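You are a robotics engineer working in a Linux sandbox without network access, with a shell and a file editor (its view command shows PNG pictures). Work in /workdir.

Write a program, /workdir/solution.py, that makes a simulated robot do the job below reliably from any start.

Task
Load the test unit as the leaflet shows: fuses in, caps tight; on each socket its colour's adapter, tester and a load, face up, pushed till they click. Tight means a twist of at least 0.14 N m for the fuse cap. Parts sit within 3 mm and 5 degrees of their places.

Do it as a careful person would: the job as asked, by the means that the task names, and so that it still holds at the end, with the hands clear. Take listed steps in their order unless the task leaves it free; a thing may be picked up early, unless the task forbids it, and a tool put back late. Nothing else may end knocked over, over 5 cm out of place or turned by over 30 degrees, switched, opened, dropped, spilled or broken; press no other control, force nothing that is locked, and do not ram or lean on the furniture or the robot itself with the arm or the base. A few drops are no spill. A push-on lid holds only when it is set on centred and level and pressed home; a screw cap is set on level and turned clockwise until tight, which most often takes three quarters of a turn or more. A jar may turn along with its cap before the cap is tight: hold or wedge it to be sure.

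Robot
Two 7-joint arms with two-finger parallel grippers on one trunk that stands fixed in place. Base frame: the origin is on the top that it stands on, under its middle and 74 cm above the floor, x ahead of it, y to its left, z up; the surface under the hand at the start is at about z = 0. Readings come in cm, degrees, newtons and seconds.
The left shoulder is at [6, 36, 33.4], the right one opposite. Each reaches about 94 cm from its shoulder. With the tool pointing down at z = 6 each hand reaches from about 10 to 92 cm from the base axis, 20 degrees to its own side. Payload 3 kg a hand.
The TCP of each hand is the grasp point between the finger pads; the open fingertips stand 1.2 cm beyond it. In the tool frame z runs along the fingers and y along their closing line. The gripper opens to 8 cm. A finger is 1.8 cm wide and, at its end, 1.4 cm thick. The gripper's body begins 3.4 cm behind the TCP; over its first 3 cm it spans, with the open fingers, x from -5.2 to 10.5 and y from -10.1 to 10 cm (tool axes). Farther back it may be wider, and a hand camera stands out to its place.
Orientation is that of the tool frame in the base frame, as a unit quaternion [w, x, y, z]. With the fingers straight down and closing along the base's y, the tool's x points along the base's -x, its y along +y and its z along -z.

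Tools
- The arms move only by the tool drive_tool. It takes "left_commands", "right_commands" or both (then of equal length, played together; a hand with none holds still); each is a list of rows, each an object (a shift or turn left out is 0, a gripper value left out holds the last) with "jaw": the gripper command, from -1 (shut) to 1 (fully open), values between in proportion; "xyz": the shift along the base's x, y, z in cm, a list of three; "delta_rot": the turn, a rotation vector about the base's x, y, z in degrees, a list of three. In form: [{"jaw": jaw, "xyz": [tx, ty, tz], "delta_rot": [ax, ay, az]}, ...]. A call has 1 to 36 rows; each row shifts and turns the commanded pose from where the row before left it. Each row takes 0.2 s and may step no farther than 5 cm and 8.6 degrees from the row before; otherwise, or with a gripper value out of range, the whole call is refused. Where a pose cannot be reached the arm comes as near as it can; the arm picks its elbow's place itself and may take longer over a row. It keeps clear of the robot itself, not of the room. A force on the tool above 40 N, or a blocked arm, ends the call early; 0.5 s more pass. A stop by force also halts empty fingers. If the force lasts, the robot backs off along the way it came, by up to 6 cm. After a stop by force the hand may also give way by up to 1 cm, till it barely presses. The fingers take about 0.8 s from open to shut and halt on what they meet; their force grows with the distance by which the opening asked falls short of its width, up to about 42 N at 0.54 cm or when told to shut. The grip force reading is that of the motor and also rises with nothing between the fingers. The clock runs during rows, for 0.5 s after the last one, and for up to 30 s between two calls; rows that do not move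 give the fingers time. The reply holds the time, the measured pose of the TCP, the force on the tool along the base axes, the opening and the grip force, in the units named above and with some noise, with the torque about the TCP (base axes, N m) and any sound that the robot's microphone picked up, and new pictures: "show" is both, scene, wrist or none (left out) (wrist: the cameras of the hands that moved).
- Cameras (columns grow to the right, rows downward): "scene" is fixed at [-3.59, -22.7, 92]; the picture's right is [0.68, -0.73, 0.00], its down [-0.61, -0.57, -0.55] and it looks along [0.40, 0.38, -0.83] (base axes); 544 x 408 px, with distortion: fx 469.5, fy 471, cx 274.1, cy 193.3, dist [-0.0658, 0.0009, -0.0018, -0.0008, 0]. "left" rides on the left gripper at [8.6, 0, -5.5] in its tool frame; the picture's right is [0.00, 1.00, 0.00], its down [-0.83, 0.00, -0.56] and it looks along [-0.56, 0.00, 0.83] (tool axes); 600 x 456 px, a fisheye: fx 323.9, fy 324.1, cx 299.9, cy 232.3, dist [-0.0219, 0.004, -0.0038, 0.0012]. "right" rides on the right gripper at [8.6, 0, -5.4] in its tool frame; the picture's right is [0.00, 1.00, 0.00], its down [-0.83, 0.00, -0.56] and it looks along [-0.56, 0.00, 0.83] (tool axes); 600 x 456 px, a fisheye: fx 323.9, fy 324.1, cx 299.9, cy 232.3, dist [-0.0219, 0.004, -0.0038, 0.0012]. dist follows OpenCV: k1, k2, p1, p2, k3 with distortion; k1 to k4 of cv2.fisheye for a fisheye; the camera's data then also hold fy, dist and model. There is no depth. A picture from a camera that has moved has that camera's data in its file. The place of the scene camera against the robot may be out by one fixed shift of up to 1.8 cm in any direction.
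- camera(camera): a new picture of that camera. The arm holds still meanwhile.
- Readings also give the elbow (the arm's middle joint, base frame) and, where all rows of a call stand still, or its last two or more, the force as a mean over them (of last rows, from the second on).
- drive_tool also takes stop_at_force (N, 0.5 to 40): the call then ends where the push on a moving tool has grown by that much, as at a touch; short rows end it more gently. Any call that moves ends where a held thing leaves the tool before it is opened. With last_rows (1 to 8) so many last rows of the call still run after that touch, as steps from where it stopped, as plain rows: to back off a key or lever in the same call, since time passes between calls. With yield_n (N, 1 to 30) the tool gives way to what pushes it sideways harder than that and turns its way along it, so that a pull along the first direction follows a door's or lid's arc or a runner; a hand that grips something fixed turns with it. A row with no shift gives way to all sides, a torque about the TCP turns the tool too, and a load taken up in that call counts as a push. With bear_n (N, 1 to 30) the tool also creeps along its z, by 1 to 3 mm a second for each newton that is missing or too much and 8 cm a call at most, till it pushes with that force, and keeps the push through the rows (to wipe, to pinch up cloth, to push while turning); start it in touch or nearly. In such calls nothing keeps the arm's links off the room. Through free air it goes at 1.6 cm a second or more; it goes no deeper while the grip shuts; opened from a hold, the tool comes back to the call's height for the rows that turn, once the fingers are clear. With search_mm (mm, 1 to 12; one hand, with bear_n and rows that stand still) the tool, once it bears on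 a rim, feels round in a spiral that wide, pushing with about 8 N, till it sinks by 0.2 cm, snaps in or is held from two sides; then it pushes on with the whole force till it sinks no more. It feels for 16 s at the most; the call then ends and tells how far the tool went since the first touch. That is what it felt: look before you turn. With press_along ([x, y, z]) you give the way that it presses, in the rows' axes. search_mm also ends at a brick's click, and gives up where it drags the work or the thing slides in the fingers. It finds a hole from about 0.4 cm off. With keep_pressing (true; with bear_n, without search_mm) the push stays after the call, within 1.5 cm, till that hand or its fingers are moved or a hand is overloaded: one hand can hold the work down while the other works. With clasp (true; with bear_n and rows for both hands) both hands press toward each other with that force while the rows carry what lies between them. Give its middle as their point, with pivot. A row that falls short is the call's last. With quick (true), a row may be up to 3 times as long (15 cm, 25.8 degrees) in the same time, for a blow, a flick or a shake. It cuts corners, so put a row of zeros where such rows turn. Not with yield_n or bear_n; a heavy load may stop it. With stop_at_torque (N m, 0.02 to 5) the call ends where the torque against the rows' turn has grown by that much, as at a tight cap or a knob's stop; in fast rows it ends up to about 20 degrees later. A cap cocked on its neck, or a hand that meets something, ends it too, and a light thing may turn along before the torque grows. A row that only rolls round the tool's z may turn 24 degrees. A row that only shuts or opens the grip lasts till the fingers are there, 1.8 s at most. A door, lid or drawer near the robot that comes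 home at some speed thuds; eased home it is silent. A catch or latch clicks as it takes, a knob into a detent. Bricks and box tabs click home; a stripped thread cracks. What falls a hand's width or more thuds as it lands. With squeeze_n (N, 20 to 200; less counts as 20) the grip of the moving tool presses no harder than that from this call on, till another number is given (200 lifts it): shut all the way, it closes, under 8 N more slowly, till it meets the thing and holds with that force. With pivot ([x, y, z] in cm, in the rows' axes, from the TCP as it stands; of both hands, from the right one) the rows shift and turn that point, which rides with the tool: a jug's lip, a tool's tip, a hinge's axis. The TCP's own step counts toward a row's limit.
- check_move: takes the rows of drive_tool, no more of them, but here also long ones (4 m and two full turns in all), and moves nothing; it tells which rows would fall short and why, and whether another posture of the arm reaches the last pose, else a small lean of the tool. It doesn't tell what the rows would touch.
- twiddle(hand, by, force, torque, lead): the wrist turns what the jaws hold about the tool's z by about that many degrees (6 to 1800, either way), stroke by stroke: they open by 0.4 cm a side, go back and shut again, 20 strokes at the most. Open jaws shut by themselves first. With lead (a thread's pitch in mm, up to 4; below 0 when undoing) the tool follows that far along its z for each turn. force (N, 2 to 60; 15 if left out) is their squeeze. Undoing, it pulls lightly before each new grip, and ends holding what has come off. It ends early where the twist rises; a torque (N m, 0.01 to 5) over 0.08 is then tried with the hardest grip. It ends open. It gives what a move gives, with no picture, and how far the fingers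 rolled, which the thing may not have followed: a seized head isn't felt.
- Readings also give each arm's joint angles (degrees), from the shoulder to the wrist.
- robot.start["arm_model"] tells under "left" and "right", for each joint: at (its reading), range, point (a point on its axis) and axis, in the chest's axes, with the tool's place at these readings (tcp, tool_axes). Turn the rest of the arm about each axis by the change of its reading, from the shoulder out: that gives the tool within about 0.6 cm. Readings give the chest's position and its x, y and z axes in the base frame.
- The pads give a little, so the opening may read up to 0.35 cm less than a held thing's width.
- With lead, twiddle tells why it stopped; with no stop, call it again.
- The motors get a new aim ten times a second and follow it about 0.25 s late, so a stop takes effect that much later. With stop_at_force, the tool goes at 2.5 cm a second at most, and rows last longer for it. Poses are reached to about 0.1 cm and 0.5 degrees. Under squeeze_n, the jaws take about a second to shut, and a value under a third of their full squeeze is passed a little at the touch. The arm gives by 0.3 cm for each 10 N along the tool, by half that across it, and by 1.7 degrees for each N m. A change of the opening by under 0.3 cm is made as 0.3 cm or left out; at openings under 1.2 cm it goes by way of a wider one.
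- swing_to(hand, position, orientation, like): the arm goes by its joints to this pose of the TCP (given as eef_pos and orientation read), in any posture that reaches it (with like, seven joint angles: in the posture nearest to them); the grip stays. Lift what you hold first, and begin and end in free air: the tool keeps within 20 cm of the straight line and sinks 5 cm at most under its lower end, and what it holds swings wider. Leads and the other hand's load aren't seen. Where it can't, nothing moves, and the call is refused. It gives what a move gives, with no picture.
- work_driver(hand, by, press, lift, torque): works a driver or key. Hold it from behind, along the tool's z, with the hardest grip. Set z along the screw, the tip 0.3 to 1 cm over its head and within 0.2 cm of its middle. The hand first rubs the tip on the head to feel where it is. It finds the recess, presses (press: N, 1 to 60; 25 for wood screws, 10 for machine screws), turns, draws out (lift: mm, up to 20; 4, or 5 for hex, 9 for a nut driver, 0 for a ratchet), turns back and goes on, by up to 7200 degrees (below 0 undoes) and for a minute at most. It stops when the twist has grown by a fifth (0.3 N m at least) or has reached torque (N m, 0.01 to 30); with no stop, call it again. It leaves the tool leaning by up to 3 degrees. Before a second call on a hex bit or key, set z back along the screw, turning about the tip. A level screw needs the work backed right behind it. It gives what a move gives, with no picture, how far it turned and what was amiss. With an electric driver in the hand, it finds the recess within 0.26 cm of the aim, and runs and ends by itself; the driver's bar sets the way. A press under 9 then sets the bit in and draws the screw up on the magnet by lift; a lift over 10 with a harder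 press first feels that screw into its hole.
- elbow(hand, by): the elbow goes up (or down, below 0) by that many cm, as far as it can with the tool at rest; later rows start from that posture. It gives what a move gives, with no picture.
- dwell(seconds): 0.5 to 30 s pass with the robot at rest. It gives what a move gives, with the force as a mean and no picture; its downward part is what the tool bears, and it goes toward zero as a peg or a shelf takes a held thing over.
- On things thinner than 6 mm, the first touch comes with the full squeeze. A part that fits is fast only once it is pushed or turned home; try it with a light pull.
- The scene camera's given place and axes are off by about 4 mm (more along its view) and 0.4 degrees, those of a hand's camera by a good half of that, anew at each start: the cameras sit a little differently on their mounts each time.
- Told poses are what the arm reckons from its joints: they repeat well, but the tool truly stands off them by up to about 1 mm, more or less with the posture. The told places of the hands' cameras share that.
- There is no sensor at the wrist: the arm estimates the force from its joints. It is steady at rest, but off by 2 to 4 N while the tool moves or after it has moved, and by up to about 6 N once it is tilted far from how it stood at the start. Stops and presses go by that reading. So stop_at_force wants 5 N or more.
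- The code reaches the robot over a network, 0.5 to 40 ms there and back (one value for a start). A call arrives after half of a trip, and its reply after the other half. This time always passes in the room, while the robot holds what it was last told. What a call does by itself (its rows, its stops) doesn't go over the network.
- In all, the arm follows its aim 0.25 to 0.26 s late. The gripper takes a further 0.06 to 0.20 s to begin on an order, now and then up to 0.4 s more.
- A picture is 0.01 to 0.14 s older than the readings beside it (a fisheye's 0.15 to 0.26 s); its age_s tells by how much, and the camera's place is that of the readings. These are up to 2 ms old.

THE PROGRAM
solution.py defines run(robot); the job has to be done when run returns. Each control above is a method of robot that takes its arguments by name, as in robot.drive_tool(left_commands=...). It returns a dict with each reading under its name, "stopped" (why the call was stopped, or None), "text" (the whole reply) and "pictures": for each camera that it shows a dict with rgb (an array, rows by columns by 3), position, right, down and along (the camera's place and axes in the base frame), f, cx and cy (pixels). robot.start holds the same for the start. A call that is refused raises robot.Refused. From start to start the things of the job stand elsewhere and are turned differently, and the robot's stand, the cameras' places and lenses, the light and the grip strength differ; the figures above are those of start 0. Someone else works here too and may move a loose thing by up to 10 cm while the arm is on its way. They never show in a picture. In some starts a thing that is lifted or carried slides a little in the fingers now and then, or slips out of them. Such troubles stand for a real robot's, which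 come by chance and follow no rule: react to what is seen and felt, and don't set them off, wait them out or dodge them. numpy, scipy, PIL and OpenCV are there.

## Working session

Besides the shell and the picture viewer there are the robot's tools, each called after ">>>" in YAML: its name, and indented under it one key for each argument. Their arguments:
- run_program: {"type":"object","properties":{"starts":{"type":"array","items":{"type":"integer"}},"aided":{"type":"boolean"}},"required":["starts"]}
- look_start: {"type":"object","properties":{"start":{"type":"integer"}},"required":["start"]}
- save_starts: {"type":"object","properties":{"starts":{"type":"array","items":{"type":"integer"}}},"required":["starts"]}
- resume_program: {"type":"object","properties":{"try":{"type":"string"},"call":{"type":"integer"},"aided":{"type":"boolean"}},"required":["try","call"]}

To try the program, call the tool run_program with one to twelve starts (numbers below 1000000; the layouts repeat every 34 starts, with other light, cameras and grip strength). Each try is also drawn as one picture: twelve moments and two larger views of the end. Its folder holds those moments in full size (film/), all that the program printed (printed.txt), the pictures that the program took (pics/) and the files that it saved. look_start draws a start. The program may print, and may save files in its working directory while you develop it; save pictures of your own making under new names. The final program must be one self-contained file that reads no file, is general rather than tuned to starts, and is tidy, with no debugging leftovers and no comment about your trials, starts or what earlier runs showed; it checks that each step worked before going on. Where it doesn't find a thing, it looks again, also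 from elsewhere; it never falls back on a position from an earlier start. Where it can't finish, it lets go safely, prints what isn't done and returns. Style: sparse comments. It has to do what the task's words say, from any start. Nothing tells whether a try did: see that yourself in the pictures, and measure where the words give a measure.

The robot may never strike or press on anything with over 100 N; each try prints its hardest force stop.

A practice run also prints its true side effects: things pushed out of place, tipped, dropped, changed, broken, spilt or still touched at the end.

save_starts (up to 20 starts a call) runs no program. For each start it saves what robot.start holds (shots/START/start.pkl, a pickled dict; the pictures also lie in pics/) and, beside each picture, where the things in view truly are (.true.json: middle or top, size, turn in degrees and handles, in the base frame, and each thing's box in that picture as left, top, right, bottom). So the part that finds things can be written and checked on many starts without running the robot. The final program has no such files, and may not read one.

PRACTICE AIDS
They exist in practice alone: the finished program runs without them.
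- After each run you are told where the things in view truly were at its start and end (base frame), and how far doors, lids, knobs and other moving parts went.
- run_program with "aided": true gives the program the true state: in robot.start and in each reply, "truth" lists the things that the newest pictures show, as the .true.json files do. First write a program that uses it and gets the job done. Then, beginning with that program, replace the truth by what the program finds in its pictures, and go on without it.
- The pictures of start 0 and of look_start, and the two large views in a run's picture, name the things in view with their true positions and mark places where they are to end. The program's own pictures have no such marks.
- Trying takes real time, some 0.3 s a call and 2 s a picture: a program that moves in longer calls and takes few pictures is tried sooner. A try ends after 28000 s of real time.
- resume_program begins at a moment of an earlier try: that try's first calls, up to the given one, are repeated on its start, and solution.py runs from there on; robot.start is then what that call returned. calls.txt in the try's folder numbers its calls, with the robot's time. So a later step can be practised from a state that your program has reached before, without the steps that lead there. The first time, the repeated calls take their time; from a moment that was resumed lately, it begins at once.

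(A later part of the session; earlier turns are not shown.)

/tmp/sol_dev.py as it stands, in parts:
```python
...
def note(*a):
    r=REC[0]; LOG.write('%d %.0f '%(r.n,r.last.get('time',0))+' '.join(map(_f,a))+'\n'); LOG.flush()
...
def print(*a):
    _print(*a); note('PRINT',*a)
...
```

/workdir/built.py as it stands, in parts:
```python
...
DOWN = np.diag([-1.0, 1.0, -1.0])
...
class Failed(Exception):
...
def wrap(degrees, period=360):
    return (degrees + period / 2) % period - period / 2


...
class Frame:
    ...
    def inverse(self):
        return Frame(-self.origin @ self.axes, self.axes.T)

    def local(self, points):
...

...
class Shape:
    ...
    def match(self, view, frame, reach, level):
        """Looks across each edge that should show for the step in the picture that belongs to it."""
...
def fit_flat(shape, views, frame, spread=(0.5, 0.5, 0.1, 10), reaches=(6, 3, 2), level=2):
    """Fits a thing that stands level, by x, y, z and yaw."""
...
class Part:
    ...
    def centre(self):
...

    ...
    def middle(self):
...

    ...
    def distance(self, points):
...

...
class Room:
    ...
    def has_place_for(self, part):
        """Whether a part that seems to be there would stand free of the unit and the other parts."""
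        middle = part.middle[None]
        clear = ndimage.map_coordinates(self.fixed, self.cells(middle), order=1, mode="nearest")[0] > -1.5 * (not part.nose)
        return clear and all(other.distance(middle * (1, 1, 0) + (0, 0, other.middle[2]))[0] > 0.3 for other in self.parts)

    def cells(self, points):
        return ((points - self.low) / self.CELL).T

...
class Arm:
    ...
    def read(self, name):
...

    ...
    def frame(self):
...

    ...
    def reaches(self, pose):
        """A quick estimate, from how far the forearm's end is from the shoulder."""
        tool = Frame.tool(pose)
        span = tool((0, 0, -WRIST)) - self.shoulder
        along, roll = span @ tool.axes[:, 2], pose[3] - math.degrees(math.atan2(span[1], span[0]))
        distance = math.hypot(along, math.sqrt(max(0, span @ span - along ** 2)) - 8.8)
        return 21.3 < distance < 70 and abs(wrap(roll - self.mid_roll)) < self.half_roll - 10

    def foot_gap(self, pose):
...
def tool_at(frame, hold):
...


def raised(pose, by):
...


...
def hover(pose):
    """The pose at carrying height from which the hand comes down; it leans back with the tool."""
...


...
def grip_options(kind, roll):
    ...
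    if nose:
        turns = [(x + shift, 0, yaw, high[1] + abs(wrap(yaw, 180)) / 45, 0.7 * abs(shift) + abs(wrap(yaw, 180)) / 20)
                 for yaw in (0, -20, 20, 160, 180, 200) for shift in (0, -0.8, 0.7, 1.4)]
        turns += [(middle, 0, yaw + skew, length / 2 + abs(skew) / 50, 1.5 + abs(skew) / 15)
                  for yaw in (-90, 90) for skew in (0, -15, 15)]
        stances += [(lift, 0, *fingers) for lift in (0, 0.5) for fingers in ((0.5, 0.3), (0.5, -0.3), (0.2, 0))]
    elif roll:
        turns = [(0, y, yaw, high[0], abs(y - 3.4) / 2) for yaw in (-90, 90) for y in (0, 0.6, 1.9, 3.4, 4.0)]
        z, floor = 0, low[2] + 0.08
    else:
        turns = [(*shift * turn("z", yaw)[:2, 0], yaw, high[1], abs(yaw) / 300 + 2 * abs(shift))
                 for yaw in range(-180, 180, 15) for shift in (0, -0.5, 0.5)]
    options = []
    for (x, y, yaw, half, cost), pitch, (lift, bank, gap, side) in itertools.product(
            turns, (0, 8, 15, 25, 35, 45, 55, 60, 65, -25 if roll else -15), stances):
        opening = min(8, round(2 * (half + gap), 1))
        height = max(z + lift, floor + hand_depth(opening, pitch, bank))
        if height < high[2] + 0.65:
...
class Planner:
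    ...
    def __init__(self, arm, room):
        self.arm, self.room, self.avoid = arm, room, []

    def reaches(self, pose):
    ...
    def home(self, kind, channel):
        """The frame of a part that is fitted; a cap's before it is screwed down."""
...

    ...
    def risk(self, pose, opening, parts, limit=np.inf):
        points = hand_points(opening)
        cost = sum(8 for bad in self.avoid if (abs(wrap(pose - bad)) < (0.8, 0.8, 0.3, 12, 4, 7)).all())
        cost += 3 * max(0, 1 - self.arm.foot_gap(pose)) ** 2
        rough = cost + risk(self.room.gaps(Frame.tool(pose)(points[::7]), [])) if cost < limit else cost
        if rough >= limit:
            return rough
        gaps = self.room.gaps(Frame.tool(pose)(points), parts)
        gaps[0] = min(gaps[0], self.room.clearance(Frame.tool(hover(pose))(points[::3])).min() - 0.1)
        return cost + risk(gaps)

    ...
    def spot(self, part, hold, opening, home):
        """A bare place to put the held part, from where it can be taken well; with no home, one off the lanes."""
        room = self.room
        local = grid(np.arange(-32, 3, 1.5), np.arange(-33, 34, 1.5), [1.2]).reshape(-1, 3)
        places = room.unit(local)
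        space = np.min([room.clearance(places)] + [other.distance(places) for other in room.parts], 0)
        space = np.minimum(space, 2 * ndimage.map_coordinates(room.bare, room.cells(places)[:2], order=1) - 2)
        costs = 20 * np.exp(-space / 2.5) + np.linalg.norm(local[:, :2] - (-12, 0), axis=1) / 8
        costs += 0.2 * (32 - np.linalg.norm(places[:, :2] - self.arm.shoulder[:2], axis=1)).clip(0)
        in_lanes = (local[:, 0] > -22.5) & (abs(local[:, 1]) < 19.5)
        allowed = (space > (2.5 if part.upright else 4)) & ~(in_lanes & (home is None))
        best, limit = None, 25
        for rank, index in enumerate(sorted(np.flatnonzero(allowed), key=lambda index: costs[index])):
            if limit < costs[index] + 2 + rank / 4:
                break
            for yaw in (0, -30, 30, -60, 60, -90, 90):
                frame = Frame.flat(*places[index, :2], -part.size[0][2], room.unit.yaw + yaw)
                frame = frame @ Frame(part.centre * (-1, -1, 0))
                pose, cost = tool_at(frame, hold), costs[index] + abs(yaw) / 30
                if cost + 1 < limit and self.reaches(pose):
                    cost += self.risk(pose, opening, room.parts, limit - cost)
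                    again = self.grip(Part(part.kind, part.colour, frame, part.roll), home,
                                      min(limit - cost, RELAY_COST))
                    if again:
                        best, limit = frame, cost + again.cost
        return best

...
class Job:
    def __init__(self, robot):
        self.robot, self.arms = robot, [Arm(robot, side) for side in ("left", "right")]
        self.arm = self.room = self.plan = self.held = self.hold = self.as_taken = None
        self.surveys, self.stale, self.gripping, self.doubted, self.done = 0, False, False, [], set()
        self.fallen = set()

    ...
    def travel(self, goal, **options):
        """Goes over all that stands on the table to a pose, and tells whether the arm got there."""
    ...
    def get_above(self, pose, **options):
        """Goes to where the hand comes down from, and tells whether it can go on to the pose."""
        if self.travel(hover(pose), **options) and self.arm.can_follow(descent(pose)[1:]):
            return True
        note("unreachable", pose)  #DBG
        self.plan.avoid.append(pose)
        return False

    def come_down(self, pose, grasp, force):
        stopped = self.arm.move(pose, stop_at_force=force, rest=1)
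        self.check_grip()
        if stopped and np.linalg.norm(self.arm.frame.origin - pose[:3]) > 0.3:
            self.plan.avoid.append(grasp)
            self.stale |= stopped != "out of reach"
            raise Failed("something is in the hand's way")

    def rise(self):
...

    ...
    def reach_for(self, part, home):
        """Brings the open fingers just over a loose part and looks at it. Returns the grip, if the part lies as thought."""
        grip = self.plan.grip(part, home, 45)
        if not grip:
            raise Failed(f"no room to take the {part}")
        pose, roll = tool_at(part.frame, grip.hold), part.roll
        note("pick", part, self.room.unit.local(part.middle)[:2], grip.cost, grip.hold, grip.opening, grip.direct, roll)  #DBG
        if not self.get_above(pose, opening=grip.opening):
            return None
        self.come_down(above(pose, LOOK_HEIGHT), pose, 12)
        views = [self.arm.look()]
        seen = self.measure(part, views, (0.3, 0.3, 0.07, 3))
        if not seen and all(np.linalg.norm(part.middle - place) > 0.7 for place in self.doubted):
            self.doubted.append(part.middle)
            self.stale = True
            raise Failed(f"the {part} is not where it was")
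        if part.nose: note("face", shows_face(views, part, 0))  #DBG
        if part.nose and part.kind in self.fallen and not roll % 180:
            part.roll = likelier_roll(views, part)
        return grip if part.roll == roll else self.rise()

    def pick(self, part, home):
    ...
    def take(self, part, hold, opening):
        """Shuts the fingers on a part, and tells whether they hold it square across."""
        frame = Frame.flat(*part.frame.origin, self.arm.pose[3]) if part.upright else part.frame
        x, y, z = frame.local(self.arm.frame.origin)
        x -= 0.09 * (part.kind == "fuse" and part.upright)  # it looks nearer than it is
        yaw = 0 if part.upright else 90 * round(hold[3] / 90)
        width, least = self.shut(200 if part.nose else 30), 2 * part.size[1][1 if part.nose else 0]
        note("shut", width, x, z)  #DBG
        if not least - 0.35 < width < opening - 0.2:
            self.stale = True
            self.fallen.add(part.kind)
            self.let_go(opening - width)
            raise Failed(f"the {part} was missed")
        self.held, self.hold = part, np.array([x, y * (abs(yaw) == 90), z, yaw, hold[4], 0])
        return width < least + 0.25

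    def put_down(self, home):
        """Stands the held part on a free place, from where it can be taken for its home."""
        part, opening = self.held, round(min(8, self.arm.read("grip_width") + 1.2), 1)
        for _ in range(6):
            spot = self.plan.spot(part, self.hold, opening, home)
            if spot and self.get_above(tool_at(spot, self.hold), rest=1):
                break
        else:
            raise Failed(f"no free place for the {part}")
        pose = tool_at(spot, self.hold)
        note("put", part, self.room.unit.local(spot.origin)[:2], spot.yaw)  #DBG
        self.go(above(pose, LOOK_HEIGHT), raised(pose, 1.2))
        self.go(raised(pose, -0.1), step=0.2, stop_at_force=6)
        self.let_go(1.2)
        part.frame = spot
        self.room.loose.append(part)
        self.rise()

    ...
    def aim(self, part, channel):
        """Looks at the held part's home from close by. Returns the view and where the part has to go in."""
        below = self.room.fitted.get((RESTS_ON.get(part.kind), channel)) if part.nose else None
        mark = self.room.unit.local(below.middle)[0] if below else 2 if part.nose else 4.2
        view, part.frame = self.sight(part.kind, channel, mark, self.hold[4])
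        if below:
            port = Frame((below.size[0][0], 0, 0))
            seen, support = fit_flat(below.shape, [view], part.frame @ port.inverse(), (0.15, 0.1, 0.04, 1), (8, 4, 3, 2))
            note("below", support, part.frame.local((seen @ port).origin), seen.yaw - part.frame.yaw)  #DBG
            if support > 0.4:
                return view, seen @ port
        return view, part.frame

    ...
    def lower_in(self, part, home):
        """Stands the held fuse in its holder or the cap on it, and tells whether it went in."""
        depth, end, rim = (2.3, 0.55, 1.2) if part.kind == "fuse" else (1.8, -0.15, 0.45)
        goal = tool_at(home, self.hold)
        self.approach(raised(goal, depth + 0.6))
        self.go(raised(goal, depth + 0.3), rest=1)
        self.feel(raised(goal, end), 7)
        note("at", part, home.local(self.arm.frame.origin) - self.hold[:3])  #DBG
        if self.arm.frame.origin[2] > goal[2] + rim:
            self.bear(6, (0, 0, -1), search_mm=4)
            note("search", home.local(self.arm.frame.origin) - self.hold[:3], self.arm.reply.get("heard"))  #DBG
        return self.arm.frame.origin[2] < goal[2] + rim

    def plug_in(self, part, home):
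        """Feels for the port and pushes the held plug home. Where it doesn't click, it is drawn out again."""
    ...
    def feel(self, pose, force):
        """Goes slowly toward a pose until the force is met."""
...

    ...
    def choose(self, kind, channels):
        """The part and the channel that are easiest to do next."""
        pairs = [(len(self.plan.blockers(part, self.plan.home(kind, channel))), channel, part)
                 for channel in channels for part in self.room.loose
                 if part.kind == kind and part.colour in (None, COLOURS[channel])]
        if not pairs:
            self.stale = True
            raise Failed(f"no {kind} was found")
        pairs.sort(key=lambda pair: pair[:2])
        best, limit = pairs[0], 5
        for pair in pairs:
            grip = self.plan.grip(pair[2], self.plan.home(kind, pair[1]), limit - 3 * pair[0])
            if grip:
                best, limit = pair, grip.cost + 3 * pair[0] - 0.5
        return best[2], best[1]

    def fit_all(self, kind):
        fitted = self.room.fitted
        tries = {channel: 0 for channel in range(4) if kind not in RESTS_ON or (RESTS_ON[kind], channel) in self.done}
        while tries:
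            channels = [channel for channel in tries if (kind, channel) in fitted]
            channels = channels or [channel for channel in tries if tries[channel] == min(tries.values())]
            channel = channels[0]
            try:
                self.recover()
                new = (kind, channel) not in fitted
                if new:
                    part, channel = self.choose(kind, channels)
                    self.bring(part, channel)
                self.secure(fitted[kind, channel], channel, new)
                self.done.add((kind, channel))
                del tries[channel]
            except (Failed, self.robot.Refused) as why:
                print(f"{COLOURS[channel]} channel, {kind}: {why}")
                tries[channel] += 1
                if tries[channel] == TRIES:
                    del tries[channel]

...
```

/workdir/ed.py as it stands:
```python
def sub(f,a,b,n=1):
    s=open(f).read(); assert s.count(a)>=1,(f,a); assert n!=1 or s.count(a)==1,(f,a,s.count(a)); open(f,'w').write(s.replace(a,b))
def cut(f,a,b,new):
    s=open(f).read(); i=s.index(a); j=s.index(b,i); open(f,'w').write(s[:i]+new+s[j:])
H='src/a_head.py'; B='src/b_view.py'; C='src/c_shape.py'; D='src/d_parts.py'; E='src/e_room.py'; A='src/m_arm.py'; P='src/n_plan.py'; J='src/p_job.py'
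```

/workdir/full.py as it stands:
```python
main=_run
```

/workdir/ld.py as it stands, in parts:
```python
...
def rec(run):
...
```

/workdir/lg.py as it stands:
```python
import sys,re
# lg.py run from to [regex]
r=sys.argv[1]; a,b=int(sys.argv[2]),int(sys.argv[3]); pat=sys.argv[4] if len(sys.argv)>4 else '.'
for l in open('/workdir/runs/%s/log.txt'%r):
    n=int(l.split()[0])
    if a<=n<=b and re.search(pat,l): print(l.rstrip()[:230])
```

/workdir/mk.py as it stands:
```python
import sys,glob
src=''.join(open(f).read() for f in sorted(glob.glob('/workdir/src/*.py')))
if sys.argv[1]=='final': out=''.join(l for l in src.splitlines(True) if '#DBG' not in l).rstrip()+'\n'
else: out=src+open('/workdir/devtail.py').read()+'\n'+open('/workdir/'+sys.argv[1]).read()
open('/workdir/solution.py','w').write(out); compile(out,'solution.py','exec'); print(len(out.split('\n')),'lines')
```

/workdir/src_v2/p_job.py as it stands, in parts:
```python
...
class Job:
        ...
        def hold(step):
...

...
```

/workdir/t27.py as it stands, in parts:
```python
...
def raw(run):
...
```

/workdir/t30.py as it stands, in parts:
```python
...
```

```bash
cd /workdir; ls runs | tail -15; python3 lg.py 041_start28 0 2000 'unreach|put|pick|LOST|stock' | tail -60; cat runs/041_start28/printed.txt | tail -20; cat t35.py; cat t41.py
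```

```text
040_start2
040_start3
040_start5
041_start15
041_start26
041_start27
041_start28
041_start29
041_start30
041_start31
041_start32
041_start33
041_start4
041_start6
041_start7
946 1378 unreachable [26.49 9.6 1.66 -120.14 55 0]
953 1385 unreachable [24.98 8.1 1.66 -120.14 55 0]
960 1394 unreachable [18.98 6.62 1.66 -120.14 55 0]
967 1397 unreachable [21.98 8.11 1.66 -120.14 55 0]
970 1398 put red tester [-20.25 -9] -0.14
974 1405 pick red tester [-23 -9] 6.03 [-3.5 0 0.6 0 8 0] 3.10 False -90.00
985 1422 put red tester [-17.62 -13.38] -30.14
989 1427 pick red tester [-20 -12] 3.06 [-2.15 0 0.6 -90 -25 0] 8 True -90.00
1001 1445 put red tester [-16.12 -8.88] -30.14
1005 1452 pick red tester [-18.5 -7.5] 1.15 [-3.5 0 0.71 0 8 0] 3.90 True 0.00
1027 1480 pick load [-21.63 -22.82] 1.10 [-2.4 0 0.59 0 15 0] 4.30 True 0
1048 1509 pick load [-10.72 -32.8] 4.56 [-3.2 0 0.59 0 -15 0] 3.60 True 0
1070 1544 pick load [7.24 -31.2] 7.64 [-2.4 0 0.59 200 15 0] 5.20 False 0
1081 1565 put load [-22.77 -11] 29.86
1085 1570 pick load [-24.5 -12] 1.12 [-2.4 0 0.59 0 15 0] 4.30 True 0
1116 1610 stock 2 {}  0.86
1116 1610 pick load [-25.79 -26.07] 0.70 [-2.4 0 0.5 0 0 0] 4.30 True 0
1141 1652 pick load [4.59 -22.2] 8.82 [-2.4 0 1.3 200 60 0] 5.20 False 0
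1152 1683 unreachable [20.16 -1.28 2.36 209.86 60 0]
1155 1692 unreachable [32.15 -2.81 2.36 209.86 60 0]
1158 1700 unreachable [32.15 -2.81 2.36 209.86 60 0]
1161 1710 unreachable [33.65 -2.82 2.36 209.86 60 0]
1164 1722 unreachable [33.65 -2.82 2.36 209.86 60 0]
1167 1731 unreachable [35.15 -2.82 2.36 209.86 60 0]
1170 1733 unreachable [20.49 7.54 2.36 269.86 60 0]
1173 1736 unreachable [18.98 6.04 2.36 269.86 60 0]
1176 1738 unreachable [20.48 6.04 2.36 269.86 60 0]
1179 1741 unreachable [18.99 7.54 2.36 269.86 60 0]
1182 1743 unreachable [18.98 4.54 2.36 269.86 60 0]
1185 1746 unreachable [20.48 4.54 2.36 269.86 60 0]
1191 1751 unreachable [21.99 7.53 2.36 269.86 60 0]
1198 1753 unreachable [20.49 9.04 2.36 269.86 60 0]
1205 1756 unreachable [21.99 9.03 2.36 269.86 60 0]
1212 1758 unreachable [18.97 3.04 2.36 269.86 60 0]
1219 1761 unreachable [20.47 3.04 2.36 269.86 60 0]
1226 1764 unreachable [21.98 6.03 2.36 269.86 60 0]
1233 1766 unreachable [17.31 7.59 2.36 239.86 60 0]
1240 1769 unreachable [18.99 9.04 2.36 269.86 60 0]
1247 1772 unreachable [20.47 1.54 2.36 269.86 60 0]
1254 1775 unreachable [21.98 4.53 2.36 269.86 60 0]
1261 1778 unreachable [18.97 1.54 2.36 269.86 60 0]
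1268 1780 unreachable [21.97 3.03 2.36 269.86 60 0]
1275 1783 unreachable [21.97 1.53 2.36 269.86 60 0]
1282 1786 unreachable [20.47 0.04 2.36 269.86 60 0]
1289 1789 unreachable [21.97 0.03 2.36 269.86 60 0]
1296 1792 unreachable [18.97 0.04 2.36 269.86 60 0]
1303 1795 unreachable [17.31 9.09 2.36 239.86 60 0]
1310 1798 unreachable [17.49 9.04 2.36 269.86 60 0]
1317 1801 unreachable [20.47 3.04 2.36 269.86 60 0]
1324 1804 unreachable [21.97 0.03 2.36 269.86 60 0]
1331 1807 unreachable [21.97 1.53 2.36 269.86 60 0]
1338 1810 unreachable [20.47 1.54 2.36 269.86 60 0]
1345 1813 unreachable [21.97 3.03 2.36 269.86 60 0]
1352 1816 unreachable [20.47 0.04 2.36 269.86 60 0]
1359 1819 unreachable [20.48 4.54 2.36 269.86 60 0]
1366 1822 unreachable [21.98 4.53 2.36 269.86 60 0]
1373 1825 unreachable [35.15 -2.82 2.36 209.86 60 0]
1380 1828 unreachable [18.98 4.54 2.36 269.86 60 0]
1387 1831 unreachable [18.97 3.04 2.36 269.86 60 0]
1394 1834 unreachable [18.98 6.04 2.36 269.86 60 0]
green channel, fuse: TEST DROP fuse
yellow channel, adapter: TEST DROP yellow adapter
yellow channel, adapter: the yellow adapter is not where it was
red channel, tester: TEST DROP red tester
red channel, tester: no free place for the red tester
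yellow channel, load: TEST DROP load
yellow channel, load: no free place for the load
yellow channel, load: no free place for the load
yellow channel, load: no free place for the load
yellow channel, load: no free place for the load
Clearing the hand: no free place for the load
Clearing the hand: no free place for the load
Clearing the hand: no free place for the load
Not done: load of the yellow channel
end t=1834.1 cpu=249 calls=1394
from t27 import *
run=sys.argv[1]; a,b=map(int,sys.argv[2:4]); last=None
for i,(n,k,d) in enumerate(raw(run)):
    if a<=i<=b:
        h='left' if 'left_commands' in k or k.get('hand')=='left' or k.get('camera')=='left' else 'right'
        if 'time' in d:
            w,x,y,z=d[h+'_orientation']; e=Rotation.from_matrix(Rotation.from_quat([x,y,z,w]).as_matrix()@DOWN).as_euler('ZYX',degrees=True)
            print(i,n,len(k.get(h+'_commands',[])),{q:v for q,v in k.items() if 'commands' not in q and q not in('position','orientation','like','hand')},d['time'],d[h+'_eef_pos'],e,d[h+'_wrist_force'],d[h+'_grip_width'],np.round(d[h+'_joint angles']),d[h+'_elbow'],(d['stopped'] or '')[20:70],d.get('heard') or '')
        else: print(i,n,d.get('text','')[:100])
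from t30 import *
class Rb: pass
def replay(run,calls,first=None):
    "room as take_stock would make it from the given camera calls"
    R=[]
    for i,r in enumerate(raw(run)):
        if i==0: rb=Rb(); rb.start=r[2]
        if r[0]=='camera' and r[1]['camera']!='scene': R.append(i)
        if i>max(calls): break
    V=list(views(run,R[:9]).values())
    u=find_unit(V)[1]; u,m,sup=calibrate(V,u)
    arms=sorted((Arm(rb,s) for s in('left','right')),key=lambda a:np.linalg.norm(a.shoulder-u.origin))
    W=list(views(run,[i for i in R if calls[0]<=i<=calls[1]]).values())
    for v in W: v.camera=v.told@m
    return arms,u,m,W
if __name__=='__main__':
    arms,u,m,W=replay('034_start9',(21,38))
    room=Room(u,arms); corners=u.origin[:2]+((-42,-45),(22,45))
    for p in find_parts(W,'fuse',None,*corners)[:6]: print(p.score,p.middle,u.local(p.middle))
    room.loose=[p.settled(0) for k in('fuse','cap') for p in find_parts(W,k,None,*corners)[:4]]
    room.map_clutter(W); pl=Planner(arms[0],room)
    for p in room.loose[:4]:
        g=pl.grip(p,None); print(p.middle,g)
    h=np.zeros(room.field.shape[:2])
    for l,z in enumerate(room.zs): h[room.field[:,:,l]<0]=z
    im=cv2.applyColorMap(np.uint8(np.clip(h*20,0,255)),cv2.COLORMAP_JET)[::-1,::-1]
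    o=ortho(W,room.low[:2],room.low[:2]+np.array(h.shape)*.35-.01,1.5,.35)
    cv2.imwrite('v/a.png',cv2.resize(np.hstack([im,o]),None,fx=2,fy=2))
```

```bash
cd /workdir; cat t27.py; python3 - <<'E'
from t27 import *
import collections,glob,re
C=collections.Counter()
for i,(n,k,d) in enumerate(raw('041_start28')):
    if i==0:
        print({k:v for k,v in d.items() if k not in('pictures','arm_model','truth','text')}); print(d['arm_model']['left']['point'][0],d['arm_model']['right']['point'][0])
    if i in (20,21,22): print(i,n,{q:d.get(q) for q in('left_eef_pos','right_eef_pos','left_elbow','right_elbow')})
    if i in(945,946,1151,1152,1154,1155,1169,1170): print(i,n,d['text'][:700] if n=='check_move' else d['text'][:400])
E
```

```text
from ld import *
import pickle
def raw(run):
    f=open(f'/workdir/runs/{run}/rec.pkl','rb')
    while True:
        try: n,k,d=pickle.load(f)
        except EOFError: return
        yield n,k,d
def yaw(d,h):
    w,x,y,z=d[h+'_orientation']; return Rotation.from_matrix(Rotation.from_quat([x,y,z,w]).as_matrix()@DOWN).as_euler('ZYX',degrees=True)[0]
if __name__=='__main__':
  for run in sys.argv[1:]:
    last=None; line=[]; cur=None; tot=0
    for i,(n,k,d) in enumerate(raw(run)):
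        if n=='drive_tool' and 'stop_at_torque' in k:
            h='left' if 'left_commands' in k else 'right'; p=np.array(d[h+'_eef_pos'])
            def cap(d):
                T=[t for t in d.get('truth',[]) if t['name']=='fuse cap' and np.linalg.norm(np.subtract(t['centre'],p)[:2])<1]
                return T[0] if T else None
            a,b=cap(last),cap(d)
            if cur!=round(p[1]/3): print(' '.join(line),'TOT',tot); line=['%s y%.0f:'%(run,p[1])]; cur=round(p[1]/3); tot=0
            dc=wrap(a['yaw']-b['yaw']) if a and b else np.nan; tot+=dc
            line.append('%.0f/%.0f%s%.2f'%(wrap(yaw(last,h)-yaw(d,h)),dc,'!' if d['stopped'] else ':',d[h+'_moment'][2]-last[h+'_moment'][2]))
            if i<200 and b and len(line)==2: print(b)
        if 'time' in d: last=d
    print(' '.join(line),'TOT',tot)
{'stopped': None, 'time': 0.0, 'left_eef_pos': [31.86, 43.0, 35.68], 'left_orientation': [0.0, 0.0, 1.0, 0.0], 'left_wrist_force': [0.0, 0.0, 0.0], 'left_moment': [0.0, 0.0, 0.0], 'left_grip_width': 7.99, 'left_grasp_force': 0.1, 'left_joint angles': [-1.7, -56.3, -11.1, 159.8, -9.5, 76.1, -5.7], 'left_elbow': [-15.8, 36.91, 57.7], 'right_eef_pos': [56.73, 6.69, 28.21], 'right_orientation': [0.0, -0.001, 1.0, -0.001], 'right_wrist_force': [0.0, 0.0, 0.0], 'right_moment': [0.0, 0.0, 0.0], 'right_grip_width': 7.99, 'right_grasp_force': 0.0, 'right_joint angles': [35.6, 22.5, 5.2, 95.3, -2.3, 62.4, 41.4], 'right_elbow': [21.62, -23.91, 59.51], 'chest position': [0.0, 0.02, 33.39], 'chest axes': [[1.0, 0.0, 0.0], [0.0, 1.0, 0.0], [0.0, 0.0, 1.0]]}
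[6.0, 36.0, 0.0] [6.0, -36.0, 0.0]
20 camera {'left_eef_pos': None, 'right_eef_pos': None, 'left_elbow': None, 'right_elbow': None}
21 drive_tool {'left_eef_pos': [37.04, 4.92, 13.01], 'right_eef_pos': [35.5, -56.62, 38.01], 'left_elbow': [14.19, 29.29, 64.29], 'right_elbow': [-10.18, -41.91, 61.21]}
22 check_move {'left_eef_pos': None, 'right_eef_pos': None, 'left_elbow': None, 'right_elbow': None}
945 drive_tool time: 1377.5
left_eef_pos: [19.55, -4.04, 13.0]
left_orientation: [-0.221, 0.777, 0.448, 0.384]
left_wrist_force: [-0.5, 0.3, 1.6]
left_moment: [0.1, -0.04, 0.15]
left_grip_width: 6.52
left_grasp_force: 25.2
left_joint angles: [51.7, 28.0, 33.7, 120.7, -39.1, 89.3, -10.8]
left_elbow: [15.41, 16.78, 58.09]
left hand out of reach, approached as far as the arm can: row 1 (row 1: the arm would meet thTraceback (most recent call last):
  File "<stdin>", line 8, in <module>
KeyError: 'text'
```

```bash
cd /workdir; cat devtail.py; python3 - <<'E'
from t27 import *
import collections,glob,re,os
C=collections.Counter()
for run in sorted(os.listdir('runs')):
    if not re.match('0(3[4-9]|4)',run) or not os.path.exists(f'runs/{run}/rec.pkl'): continue
    seen=set()
    for i,(n,k,d) in enumerate(raw(run)):
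        t=d.get('text','')
        if 'time' in d: last=d
        m=re.search(r'the arm would meet ([^)\n;.]*)',t)
        if m:
            h='left' if 'left_commands' in k else 'right'
            w,x,y,z=last[h+'_orientation']; R=Rotation.from_quat([x,y,z,w]).as_matrix(); e=Rotation.from_matrix(R@DOWN).as_euler('ZYX',degrees=True)
            p=np.array(last[h+'_eef_pos']); key=(m.group(1),tuple(np.round(p/4)))
            if key in seen: continue
            seen.add(key)
            print(run,i,n,h,m.group(1),p.round(0),e.round(0),'wrist',(p-21*R[:,2]).round(0),'elb',np.round(last[h+'_elbow']))
E
```

```text
import pickle as _pk, time as _tm
np.set_printoptions(precision=2, suppress=True, linewidth=220)
class Recorder:
    def __init__(s, robot):
        s.r = robot; s.start = robot.start; s.Refused = robot.Refused; s.f = open('rec.pkl', 'wb'); s.n = 0; s.last = robot.start; s.t0 = _tm.time()
        s.put('start', {}, robot.start)
    def put(s, name, k, reply):
        d = dict(reply)
        if d.get('pictures'):
            d['pictures'] = {c: dict(p, rgb=cv2.imencode('.png', p['rgb'], [cv2.IMWRITE_PNG_COMPRESSION, 1])[1]) for c, p in d['pictures'].items()}
        _pk.dump((name, k, d), s.f); s.f.flush()
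    def __getattr__(s, name):
        def call(**k):
            s.n += 1
            try: reply = getattr(s.r, name)(**k)
            except s.r.Refused as e:
                s.put(name, k, {'refused': str(e)}); note('REFUSED', name, e); raise
            s.put(name, k, reply)
            if 'time' in reply: s.last = reply
            odd = [l[:220] for l in reply.get('text', '').split('\n') if 'out of reach' in l or (l.startswith('stopped') and 'asked' not in l) or (l.startswith('heard') and 'snap' not in l)]
            if odd and name != 'check_move': note('ODD', odd)
            return reply
        return call

trace=[]; REC=[None]; LOG=open('log.txt','w') if __name__!='built' else None
def _f(a):
    if isinstance(a,(float,np.floating)): return '%.2f'%a
    if isinstance(a,(list,tuple)) and any(isinstance(x,str) for x in a): return ' / '.join(map(str,a))
    if isinstance(a,(np.ndarray,list,tuple)): return '['+' '.join(('%.2f'%x).rstrip('0').rstrip('.') for x in np.ravel(a))+']'
    return str(a)
def note(*a):
    r=REC[0]; LOG.write('%d %.0f '%(r.n,r.last.get('time',0))+' '.join(map(_f,a))+'\n'); LOG.flush()
_print=print
def print(*a):
    _print(*a); note('PRINT',*a)
_run=run
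def run(robot):
    REC[0]=Recorder(robot); t0=_tm.process_time()
    try: main(REC[0])
    except Exception as e:
        import traceback; print('CRASH',repr(e),' < '.join('%s:%d'%(f.name,f.lineno) for f in traceback.extract_tb(e.__traceback__)[::-1]))
    finally: print('end t=%s cpu=%.0f calls=%d'%(REC[0].last.get('time'),_tm.process_time()-t0,REC[0].n))
036_start20 608 check_move left the robot's body [25. 26. 13.] [-96.  65.  -1.] wrist [24.  7. 22.] elb [13. 27. 64.]
036_start24 82 check_move right the robot's body [ 34. -19.  13.] [30. 65.  1.] wrist [51. -9. 22.] elb [ 22. -22.  58.]
036_start9 82 check_move right the robot's body [12. -3. 13.] [74. 65. -1.] wrist [17. 16. 22.] elb [ 16. -16.  57.]
040_start3 256 drive_tool left the other arm [ 22. -18.  14.] [-99.  38.  -0.] wrist [ 20. -31.  30.] elb [27. 14. 45.]
040_start3 258 drive_tool left the other arm [ 23. -20.  14.] [-98.  43.  -0.] wrist [ 21. -34.  30.] elb [28. 12. 36.]
040_start5 116 drive_tool left the robot's body [14.  1. 13.] [-180.    0.    3.] wrist [14.  2. 34.] elb [-11.  29.  60.]
041_start26 702 drive_tool left the other arm [18. -3. 13.] [-120.   55.   -0.] wrist [  9. -18.  25.] elb [11. 16. 59.]
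041_start28 132 drive_tool left the robot's body [20. -6. 13.] [-149.   61.    0.] wrist [  4. -15.  23.] elb [13. 16. 58.]
041_start28 871 drive_tool left the other arm [17. -3. 13.] [-118.   54.    0.] wrist [ 10. -18.  25.] elb [10. 16. 59.]
041_start28 920 drive_tool left the other arm [20. -4. 13.] [-120.   53.    0.] wrist [ 11. -18.  26.] elb [15. 17. 58.]
041_start28 1150 drive_tool left the other arm [ 28. -13.  13.] [-149.   60.    0.] wrist [ 13. -22.  23.] elb [11. 13. 56.]
041_start28 1186 drive_tool left the other arm [ 25. -10.  13.] [-113.   60.   -0.] wrist [ 18. -27.  23.] elb [ 3.  9. 52.]
041_start28 1368 drive_tool left the other arm [ 24. -10.  13.] [-121.   60.   -1.] wrist [ 15. -26.  24.] elb [ 2. 10. 53.]
041_start32 784 drive_tool left the other arm [16. -3. 13.] [-112.   50.    1.] wrist [ 10. -18.  26.] elb [10. 17. 60.]
041_start7 1083 check_move right the robot's body [ 41. -42.  13.] [-60. -25.  -0.] wrist [ 37. -35.  32.] elb [ 11. -32.  66.]
```

```bash
cd /workdir; python3 lg.py 041_start7 0 2000 'at cap|search|ODD|PRINT' | head -30; grep -h -A1 -E ' at cap' runs/04[01]*/log.txt runs/03[6-8]*/log.txt | grep -B1 search | cut -c1-100
```

```text
72 121 ODD stopped in row 1 (right hand): it sank and bears again, or is held from two sides; the commanded pose is now the measured one
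72 121 search [-0.13 -0.03 0.54] None
92 151 ODD stopped in row 1 (right hand): the force on the tool passed its limit at 40 N (the readings are from after the stop); the commanded pose is now the measured one
92 151 search [-0.07 0.13 0.24] None
111 174 at cap [-0.01 0.05 -0.08]
203 301 at cap [0.01 0.07 0.61]
204 306 ODD stopped in row 1 (right hand): it sank and bears again, or is held from two sides; the commanded pose is now the measured one
204 306 search [0.01 0.07 0.61] None
205 307 ODD stopped in row 1 (right hand): the force on the tool passed its limit at 42 N (the readings are from after the stop); the commanded pose is now the measured one
205 307 PRINT yellow channel, cap: the arm stopped: stopped in row 1 (right hand): the force on the tool passed
206 308 ODD stopped in row 1 (right hand): the force on the tool passed its limit at 40 N (the readings are from after the stop); the commanded pose is now the measured one
206 308 PRINT green channel, cap: the arm stopped: stopped in row 1 (right hand): the force on the tool passed
207 308 ODD stopped in row 1 (right hand): the force on the tool passed its limit at 54 N (the readings are from after the stop); the commanded pose is now the measured one
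207 308 PRINT blue channel, cap: the arm stopped: stopped in row 1 (right hand): the force on the tool passed
228 337 at cap [0.02 0.03 0.02]
318 461 at cap [-0 0.06 0]
424 611 at cap [0.02 -0 0.25]
622 887 ODD heard: thud
623 889 PRINT blue channel, adapter: TEST DROP blue adapter
697 1019 PRINT blue channel, adapter: the blue adapter is not where it was
816 1200 PRINT blue channel, tester: TEST DROP blue tester
988 1449 PRINT blue channel, load: TEST DROP load
1050 1552 PRINT blue channel, load: the load is not where it was
1097 1634 PRINT blue channel, load: the load is not where it was
1155 1730 PRINT The test unit is loaded.
1155 1730 PRINT end t=1730.4 cpu=170 calls=1155
```

```bash
cd /workdir; python3 t35.py 041_start7 196 216 | cut -c1-330; for r in runs/04[01]* runs/03[5-8]*; do grep -h -A3 -E ' at cap' $r/log.txt | grep -E 'at cap|search' | awk -v r=${r#runs/} '/at cap/{a=$0;n=$1} /search/{if($1==n+1)print r,a,$0}'; done; cat runs/04[01]*/log.txt | grep ' at cap' | sed 's/.*\[//;s/\].*//' | awk '{print $3}' | sort -n | tr '\n' ' '
```

```text
196 drive_tool 1 {'squeeze_n': 30} 291.5 [54.4, 12.48, 2.4] [-60.1   -0.06  -0.1 ] [0.0, 0.7, 1.4] 2.7 [ 45.  49.  -0.  92.   0.  39. 105.] [26.62, -15.19, 47.89]  
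197 drive_tool 3 {} 292.6 [54.35, 12.43, 12.95] [-60.1   -0.11  -0.2 ] [-0.4, 0.3, 1.3] 2.69 [ 46.  38.  -1.  95.   0.  48. 105.] [24.09, -17.69, 53.5]  
198 drive_tool 11 {} 295.4 [49.52, -16.44, 15.97] [0.   0.   0.23] [-1.2, 1.1, 2.0] 2.67 [ 24.   5.  -0. 142.   0.  33.  24.] [15.89, -31.5, 64.2]  
199 camera taken
200 drive_tool 1 {} 296.3 [49.83, -16.24, 13.48] [ 0.    0.   -0.23] [-1.8, 1.4, 1.2] 2.67 [ 25.   9.  -0. 141.  -0.  30.  25.] [17.78, -30.62, 63.39]  
201 drive_tool 2 {'stop_at_force': 10} 298.0 [49.83, -16.28, 11.04] [-0.11 -0.11 -0.23] [-1.2, 0.7, 1.6] 2.67 [ 24.  12.  -0. 141.  -0.  26.  25.] [19.5, -29.94, 62.52]  
202 drive_tool 2 {} 298.9 [49.78, -16.32, 10.74] [-0.11 -0.   -0.23] [-0.7, 1.0, 1.6] 2.67 [ 24.  13.  -0. 141.  -0.  26.  25.] [19.71, -29.8, 62.4]  
203 drive_tool 12 {'stop_at_force': 7} 301.4 [49.8, -16.25, 9.25] [-0.    0.23 -0.11] [-0.8, 1.1, 2.6] 2.67 [ 24.  15.   0. 141.   0.  24.  24.] [20.81, -29.31, 61.69] ight hand): the force on the tool changed by as mu 
204 drive_tool 1 {'bear_n': 6, 'press_along': [0, 0, -1], 'search_mm': 4} 305.9 [49.8, -16.25, 9.25] [0.   0.23 0.  ] [-0.9, 0.5, 2.5] 2.67 [ 24.  15.   0. 141.   0.  24.  24.] [20.81, -29.31, 61.69] ght hand): it sank and bears again, or is held fro 
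205 drive_tool 1 {} 306.7 [49.8, -16.25, 9.26] [-0.    0.23 -0.11] [0.1, 1.2, 1.6] 2.67 [ 24.  15.   0. 141.   0.  24.  24.] [20.81, -29.31, 61.69] ght hand): the force on the tool passed its limit  
206 drive_tool 1 {} 307.6 [49.8, -16.26, 9.26] [-0.    0.23 -0.11] [-0.3, 0.6, 1.8] 2.66 [ 24.  15.   0. 141.   0.  24.  24.] [20.8, -29.41, 61.8] ght hand): the force on the tool passed its limit  
207 drive_tool 1 {} 308.4 [49.79, -16.26, 9.28] [0.   0.23 0.  ] [0.7, 0.9, -0.9] 2.66 [ 24.  15.   0. 141.   0.  24.  24.] [20.8, -29.41, 61.8] ght hand): the force on the tool passed its limit  
208 drive_tool 1 {} 309.3 [49.77, -16.28, 13.04] [-0.11  0.23 -0.  ] [-0.3, 0.9, 1.2] 2.66 [ 24.   9.   0. 141.   0.  29.  24.] [18.1, -30.61, 63.19]  
209 drive_tool 10 {} 311.9 [14.63, -0.51, 13.04] [-30.13   0.     0.  ] [-1.7, 0.1, 1.0] 2.66 [ 52.  -7.  26. 162.   7.  24. 101.] [5.4, -30.89, 65.73]  
210 check_move every row is in reach
211 drive_tool 3 {} 313.1 [14.71, -0.54, 3.63] [-30.13   0.03   0.11] [-1.3, 1.4, 2.3] 2.66 [ 66.  15.   6. 160. -17.   6. 119.] [11.79, -20.9, 61.79]  
212 drive_tool 7 {'stop_at_force': 6} 314.7 [14.65, -0.57, 2.99] [-30.13   0.     0.  ] [-1.3, 1.1, 1.3] 2.66 [ 72.  16.   2. 160.  -8.   4. 112.] [10.89, -19.88, 61.39] ght hand): the force on the tool changed by as muc 
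213 drive_tool 1 {} 315.6 [14.65, -0.56, 2.98] [-30.13   0.     0.  ] [-1.0, 1.0, 1.2] 3.86 [ 72.  16.   2. 160.  -8.   4. 112.] [10.89, -19.88, 61.39]  
214 drive_tool 3 {} 316.8 [14.66, -0.59, 12.96] [-30.13   0.03   0.11] [-0.9, 1.5, 0.7] 3.86 [ 67.  -6.  10. 163.   3.  23. 104.] [6.49, -31.1, 65.71]  
215 drive_tool 1 {} 319.1 [14.66, -0.57, 12.98] [-30.13   0.     0.  ] [-0.5, 0.6, 0.7] 4.26 [ 67.  -6.  10. 163.   3.  23. 104.] [6.61, -31.1, 65.69]  
216 check_move every row is in reach
041_start29 249 390 at cap [0.05 -0.02 0.55] 250 396 search [-0.06 0.01 0.21] None
041_start30 370 570 at cap [0 0.01 0.82] 371 575 search [-0.17 0.01 0.27] None
041_start4 284 409 at cap [0.08 0.02 0.77] 285 414 search [-0.05 -0.08 0.11] None
041_start7 203 301 at cap [0.01 0.07 0.61] 204 306 search [0.01 0.07 0.61] None
036_start13 391 518 at cap [0.04 -0.08 0.75] 392 524 search [-0.24 0.03 0.07] None
036_start16 326 468 at cap [0.04 0.03 0.84] 327 476 search [-0.32 0.14 0.22] None
036_start17 334 447 at cap [0.09 0.01 0.59] 335 453 search [-0.2 -0.06 -0.07] None
036_start18 293 416 at cap [0.09 -0.06 0.74] 294 420 search [-0.18 -0.16 0.09] None
-0.11 -0.08 -0.08 -0.08 -0.07 -0.06 -0.06 -0.05 -0.05 -0.04 -0.04 -0.04 -0.04 -0.03 -0.03 -0.03 -0.03 -0.03 -0.02 -0.02 -0.02 -0.01 -0 0 0.01 0.02 0.04 0.04 0.13 0.15 0.16 0.17 0.19 0.19 0.2 0.21 0.23 0.23 0.25 0.26 0.26 0.29 0.55 0.61 0.77 0.82 grep: runs/035_start12/log.txt: No such file or directory
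grep: runs/037_start15/log.txt: No such file or directory
```

```bash
cd /workdir; cp -r src src_v4; cat > /tmp/e.py <<'E'
import sys; sys.path.insert(0,'/workdir')
from ed import *
# idle arm
sub(A,'''        """A quick estimate, from how far the forearm's end is from the shoulder."""
''','''        """A quick estimate, from how far the forearm's end is from the shoulder and from the other arm."""
''')
sub(A,'''        return 21.3 < distance < 70 and abs(wrap(roll - self.mid_roll)) < self.half_roll - 10
''','''        apart = math.hypot(span[0], span[1] + 2 * self.shoulder[1])
        return 21.3 < distance < 70 and apart > 21 and abs(wrap(roll - self.mid_roll)) < self.half_roll - 10
''')
sub(P,'''        self.arm, self.room, self.avoid = arm, room, []
''','''        self.arm, self.room, self.blocked, self.unreached = arm, room, [], []
''')
sub(P,'''        cost = sum(8 for bad in self.avoid if (abs(wrap(pose - bad)) < (0.8, 0.8, 0.3, 12, 4, 7)).all())
''','''        cost = sum(8 for bad in self.blocked if (abs(wrap(pose - bad)) < (0.8, 0.8, 0.3, 12, 4, 7)).all())
        cost += sum(8 for bad in self.unreached if (abs(wrap(pose - bad)) < (5, 5, 2, 25, 7, 7)).all())
''')
sub(J,'''        note("unreachable", pose)  #DBG
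        self.plan.avoid.append(pose)
''','''        note("unreachable", pose)  #DBG
        self.plan.unreached.append(pose)
''')
sub(J,'self.plan.avoid.append(grasp)','self.plan.blocked.append(grasp)')
sub(P,'for yaw in (0, -30, 30, -60, 60, -90, 90):','for yaw in sorted(range(-150, 181, 30), key=abs):')
# put back
sub(J,'''        self.arm = self.room = self.plan = self.held = self.hold = self.as_taken = None
''','''        self.arm = self.room = self.plan = self.held = self.hold = self.source = self.as_taken = None
''')
sub(J,'''        self.held, self.hold = part, np.array([x, y * (abs(yaw) == 90), z, yaw, hold[4], 0])
''','''        self.held, self.hold = part, np.array([x, y if abs(yaw) == 90 else part.centre[1], z, yaw, hold[4], 0])
        self.source = frame, part.roll, self.hold
''')
cut(J,'''        """Stands the held part on a free place''','''        pose = tool_at(spot, self.hold)
''','''        """Stands the held part on a free place, from where it can be taken for its home, or else where it was."""
        part, opening = self.held, round(min(8, self.arm.read("grip_width") + 1.2), 1)
        for _ in range(4):
            spot = self.plan.spot(part, self.hold, opening, home)
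            if spot and self.get_above(tool_at(spot, self.hold), rest=1):
                break
        else:
            spot, part.roll, self.hold = self.source
            self.plan.unreached.append(tool_at(spot, self.hold))
            note("put back")  #DBG
            if not self.travel(hover(tool_at(spot, self.hold)), rest=1):
                raise Failed(f"no free place for the {part}")
''')
# choose
cut(J,'''        best, limit = pairs[0], 5
''','''    def fit_all''','''        for limit in (5, 15, 45):
            best = None
            for blockers, channel, part in pairs:
                grip = self.plan.grip(part, self.plan.home(kind, channel), limit - 3 * blockers)
                if grip:
                    best, limit = (part, channel), grip.cost + 3 * blockers - 0.5
            if best:
                return best
        return pairs[0][2], pairs[0][1]

''')
# lying fuse end to end
sub(P,'''        z, floor = 0, low[2] + 0.08
''','''        turns += [(0, high[1] / 2, yaw, high[1] / 2, 2) for yaw in (0, 180)]
        z, floor = 0, low[2] + 0.08
''')
cut(E,'''        middle = part.middle[None]
''','''    def cells''','''        middle = part.middle[None]
        gap = ndimage.map_coordinates(self.fixed, self.cells(middle), order=1, mode="nearest")[0]
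        gaps = [other.distance(middle * (1, 1, 0) + (0, 0, other.middle[2]))[0] for other in self.parts]
        return gap > -1.5 * part.upright and min(gaps, default=1) > 0.3

''')
# lower_in
sub(J,'''        return self.arm.frame.origin[2] < goal[2] + rim

''','''        if self.arm.frame.origin[2] > goal[2] + rim:  # a cap that the thread has taken resists a light pull
            self.feel(raised(goal, depth + 0.6), 12)
            note("pull", home.local(self.arm.frame.origin) - self.hold[:3])  #DBG
        return self.arm.frame.origin[2] < goal[2] + depth - 0.6

''')
# leaning plugs
sub(J,'''        """Brings the open fingers just over a loose part and looks at it. Returns the grip, if the part lies as thought."""
''','''        """Brings the open fingers over a loose part and looks at it. Returns the grip, if it lies as thought."""
''')
sub(J,'''        return grip if part.roll == roll else self.rise()
''','''        if part.nose and not seen:  # it may lean on something, so it is first laid flat
            grip = grip._replace(direct=False)
        return grip if part.roll == roll else self.rise()
''')
sub(J,'''            seen, support = fit_flat(below.shape, [view], part.frame @ port.inverse(), (0.15, 0.1, 0.04, 1), (8, 4, 3, 2))
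''','''            expected = part.frame @ port.inverse()
            seen, support = fit_flat(below.shape, [view], expected, (0.15, 0.1, 0.04, 1), (8, 4, 3, 2))
''')
E
python3 /tmp/e.py && python3 mk.py full.py; cat ld.py; grep -n avoid src/*.py *.py | head; grep -h ' low ' runs/04[01]*/log.txt | awk '$4==1{print $5}' | sort -n | head -60 | tr '\n' ' '
```

```text
1624 lines
import glob,sys,types
def source(): return ''.join(open(f).read() for f in sorted(glob.glob('/workdir/src/*.py')))
import os
if open('/workdir/built.py').read()!=source(): open('/workdir/built.py','w').write(source())
sys.path.insert(0,'/workdir')
from built import *
import pickle,time,json
from tools import montage
np.set_printoptions(precision=2,suppress=True,linewidth=200)
def rec(run):
    f=open(glob.glob(f'/workdir/runs/{run}*/rec.pkl')[0] if '_' not in run else f'/workdir/runs/{run}/rec.pkl','rb'); out=[]
    while True:
        try: n,k,d=pickle.load(f)
        except EOFError: return out
        for p in (d.get('pictures') or {}).values(): p['rgb']=cv2.imdecode(p['rgb'],1)
        out.append((n,k,d))
def pics(R): return [p for n,k,d in R if n=='camera' for p in d['pictures'].values()]
def show(v,rot=True):
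    im=np.uint8(np.clip(v.rgb*(.6+.2*v.free[...,None]),0,255))[...,::-1]
    return cv2.rotate(im,cv2.ROTATE_180) if rot else im.copy()
def truths(R,upto=None):
    T={}
    for n,k,d in R[:upto]:
        for t in d.get('truth') or []: T[(t['name'],tuple(t['centre']))]=t
    return list(T.values())
def survey(run,n=9):
    R=rec(run); idx=[i for i,r in enumerate(R) if r[0]=='camera'][:n]
    V=[]
    for i in idx:
        h=R[i][1]['camera']; d=[x[2] for x in R[:i] if 'time' in x[2]][-1]; w,x,y,z=d[h+'_orientation']
        v=View(R[i][2]['pictures'][h],d[h+'_grip_width']); v.tool=Frame(d[h+'_eef_pos'],Rotation.from_quat([x,y,z,w]).as_matrix()); V.append(v)
    return V,truths(R,idx[-1]+1),R
RUNS=sorted([p.split('/')[-2] for p in glob.glob('/workdir/runs/02[4567]*/rec.pkl')],key=lambda r:int(r.split('start')[1]))
def looks(run,skip=9):
    R=rec(run); last=R[0][2]; out=[]
    for i,(n,k,d) in enumerate(R):
        if 'time' in d: last=d
        if n=='camera':
            h=k['camera']; w,x,y,z=last[h+'_orientation']
            out.append((d['pictures'][h],Frame(last[h+'_eef_pos'],Rotation.from_quat([x,y,z,w]).as_matrix()),last[h+'_grip_width'],last.get('truth')))
    return out[skip:]

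def calibrated(run):
    V,T,R=survey(run)
    y=min((20,-20,30),key=lambda y:abs(y-np.mean([t['centre'][1] for t in T if t['name']=='power adapter'])+23.5))
    u,m,sup=calibrate(V,Frame.flat(45.3,y+.3))
    for v in V: v.camera=v.told@m
    return V,T,u,m,sup
def overlay(v,shape,F,level=2,k=3,crop=True,reach=3,pad=25):
    "F in camera axes"
    P,A,Tg,w=shape.match(v,F,reach,level); px=v.lens(F(P))
    im=cv2.resize(np.uint8(255*np.clip(v.rgb/230,0,1)**.7)[...,::-1],None,fx=k,fy=k,interpolation=cv2.INTER_CUBIC)
    for p,t in zip(px,w): cv2.circle(im,tuple(np.int32((p+.5)*k).tolist()),1,(255,0,255) if t>.5 else (255,255,0),-1)
    if crop and len(px):
        a=np.int32(np.maximum(px.min(0)-pad,0)*k); b=np.int32((px.max(0)+pad)*k); im=im[a[1]:b[1],a[0]:b[0]]
    return cv2.rotate(im,cv2.ROTATE_180)
def R_(n): return [r for r in RUNS if r.endswith('start%d'%n)][0]
def ortho(V,lo,hi,z,cell=.1):
    P=grid(np.arange(lo[0],hi[0],cell),np.arange(lo[1],hi[1],cell),[z])[:,:,0]; tot=0; W=1e-3
    for v in V:
        px=v.pixel(P); w=v.sees(px)*(900/((P-v.camera.origin)**2).sum(-1))**3; tot=tot+v.sample(v.rgb,px)*w[...,None]; W=W+w
    return np.uint8(np.clip(tot/W[...,None]*1.2,0,255))[::-1,::-1,::-1].copy()
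def draw(im,p,hi,cell=.1,col=(255,0,255),txt=''):
    (x0,y0,_),(x1,y1,_)=p.size; Q=p.frame([(x0,y0,0),(x1,y0,0),(x1+p.nose,0,0),(x1,y1,0),(x0,y1,0)])[:,:2]
    q=np.int32((np.array(hi)-Q)[:,::-1]/cell); cv2.polylines(im,[q],True,col,1); cv2.putText(im,txt,tuple(q.max(0).tolist()),0,.4,col)
built.py:923:        self.arm, self.room, self.avoid = arm, room, []
built.py:968:        cost = sum(8 for bad in self.avoid if (abs(wrap(pose - bad)) < (0.8, 0.8, 0.3, 12, 4, 7)).all())
built.py:1086:        self.plan.avoid.append(pose)
built.py:1093:            self.plan.avoid.append(grasp)
0.00 0.04 0.06 0.09 0.12 0.17 0.18 0.18 0.20 0.20 0.21 0.23 0.28 0.30 0.31 0.32 0.33 0.35 0.37 0.42 0.44 0.46 0.46 0.47 0.48 0.49 0.50 0.50 0.51 0.51 0.54 0.54 0.55 0.57 0.59 0.60 0.61 0.62 0.63 0.64 0.64 0.66 0.67 0.68 0.68 0.68 0.68 0.68 0.69 0.69 0.69 0.69 0.70 0.71 0.71 0.71 0.71 0.71 0.72 0.72 
```

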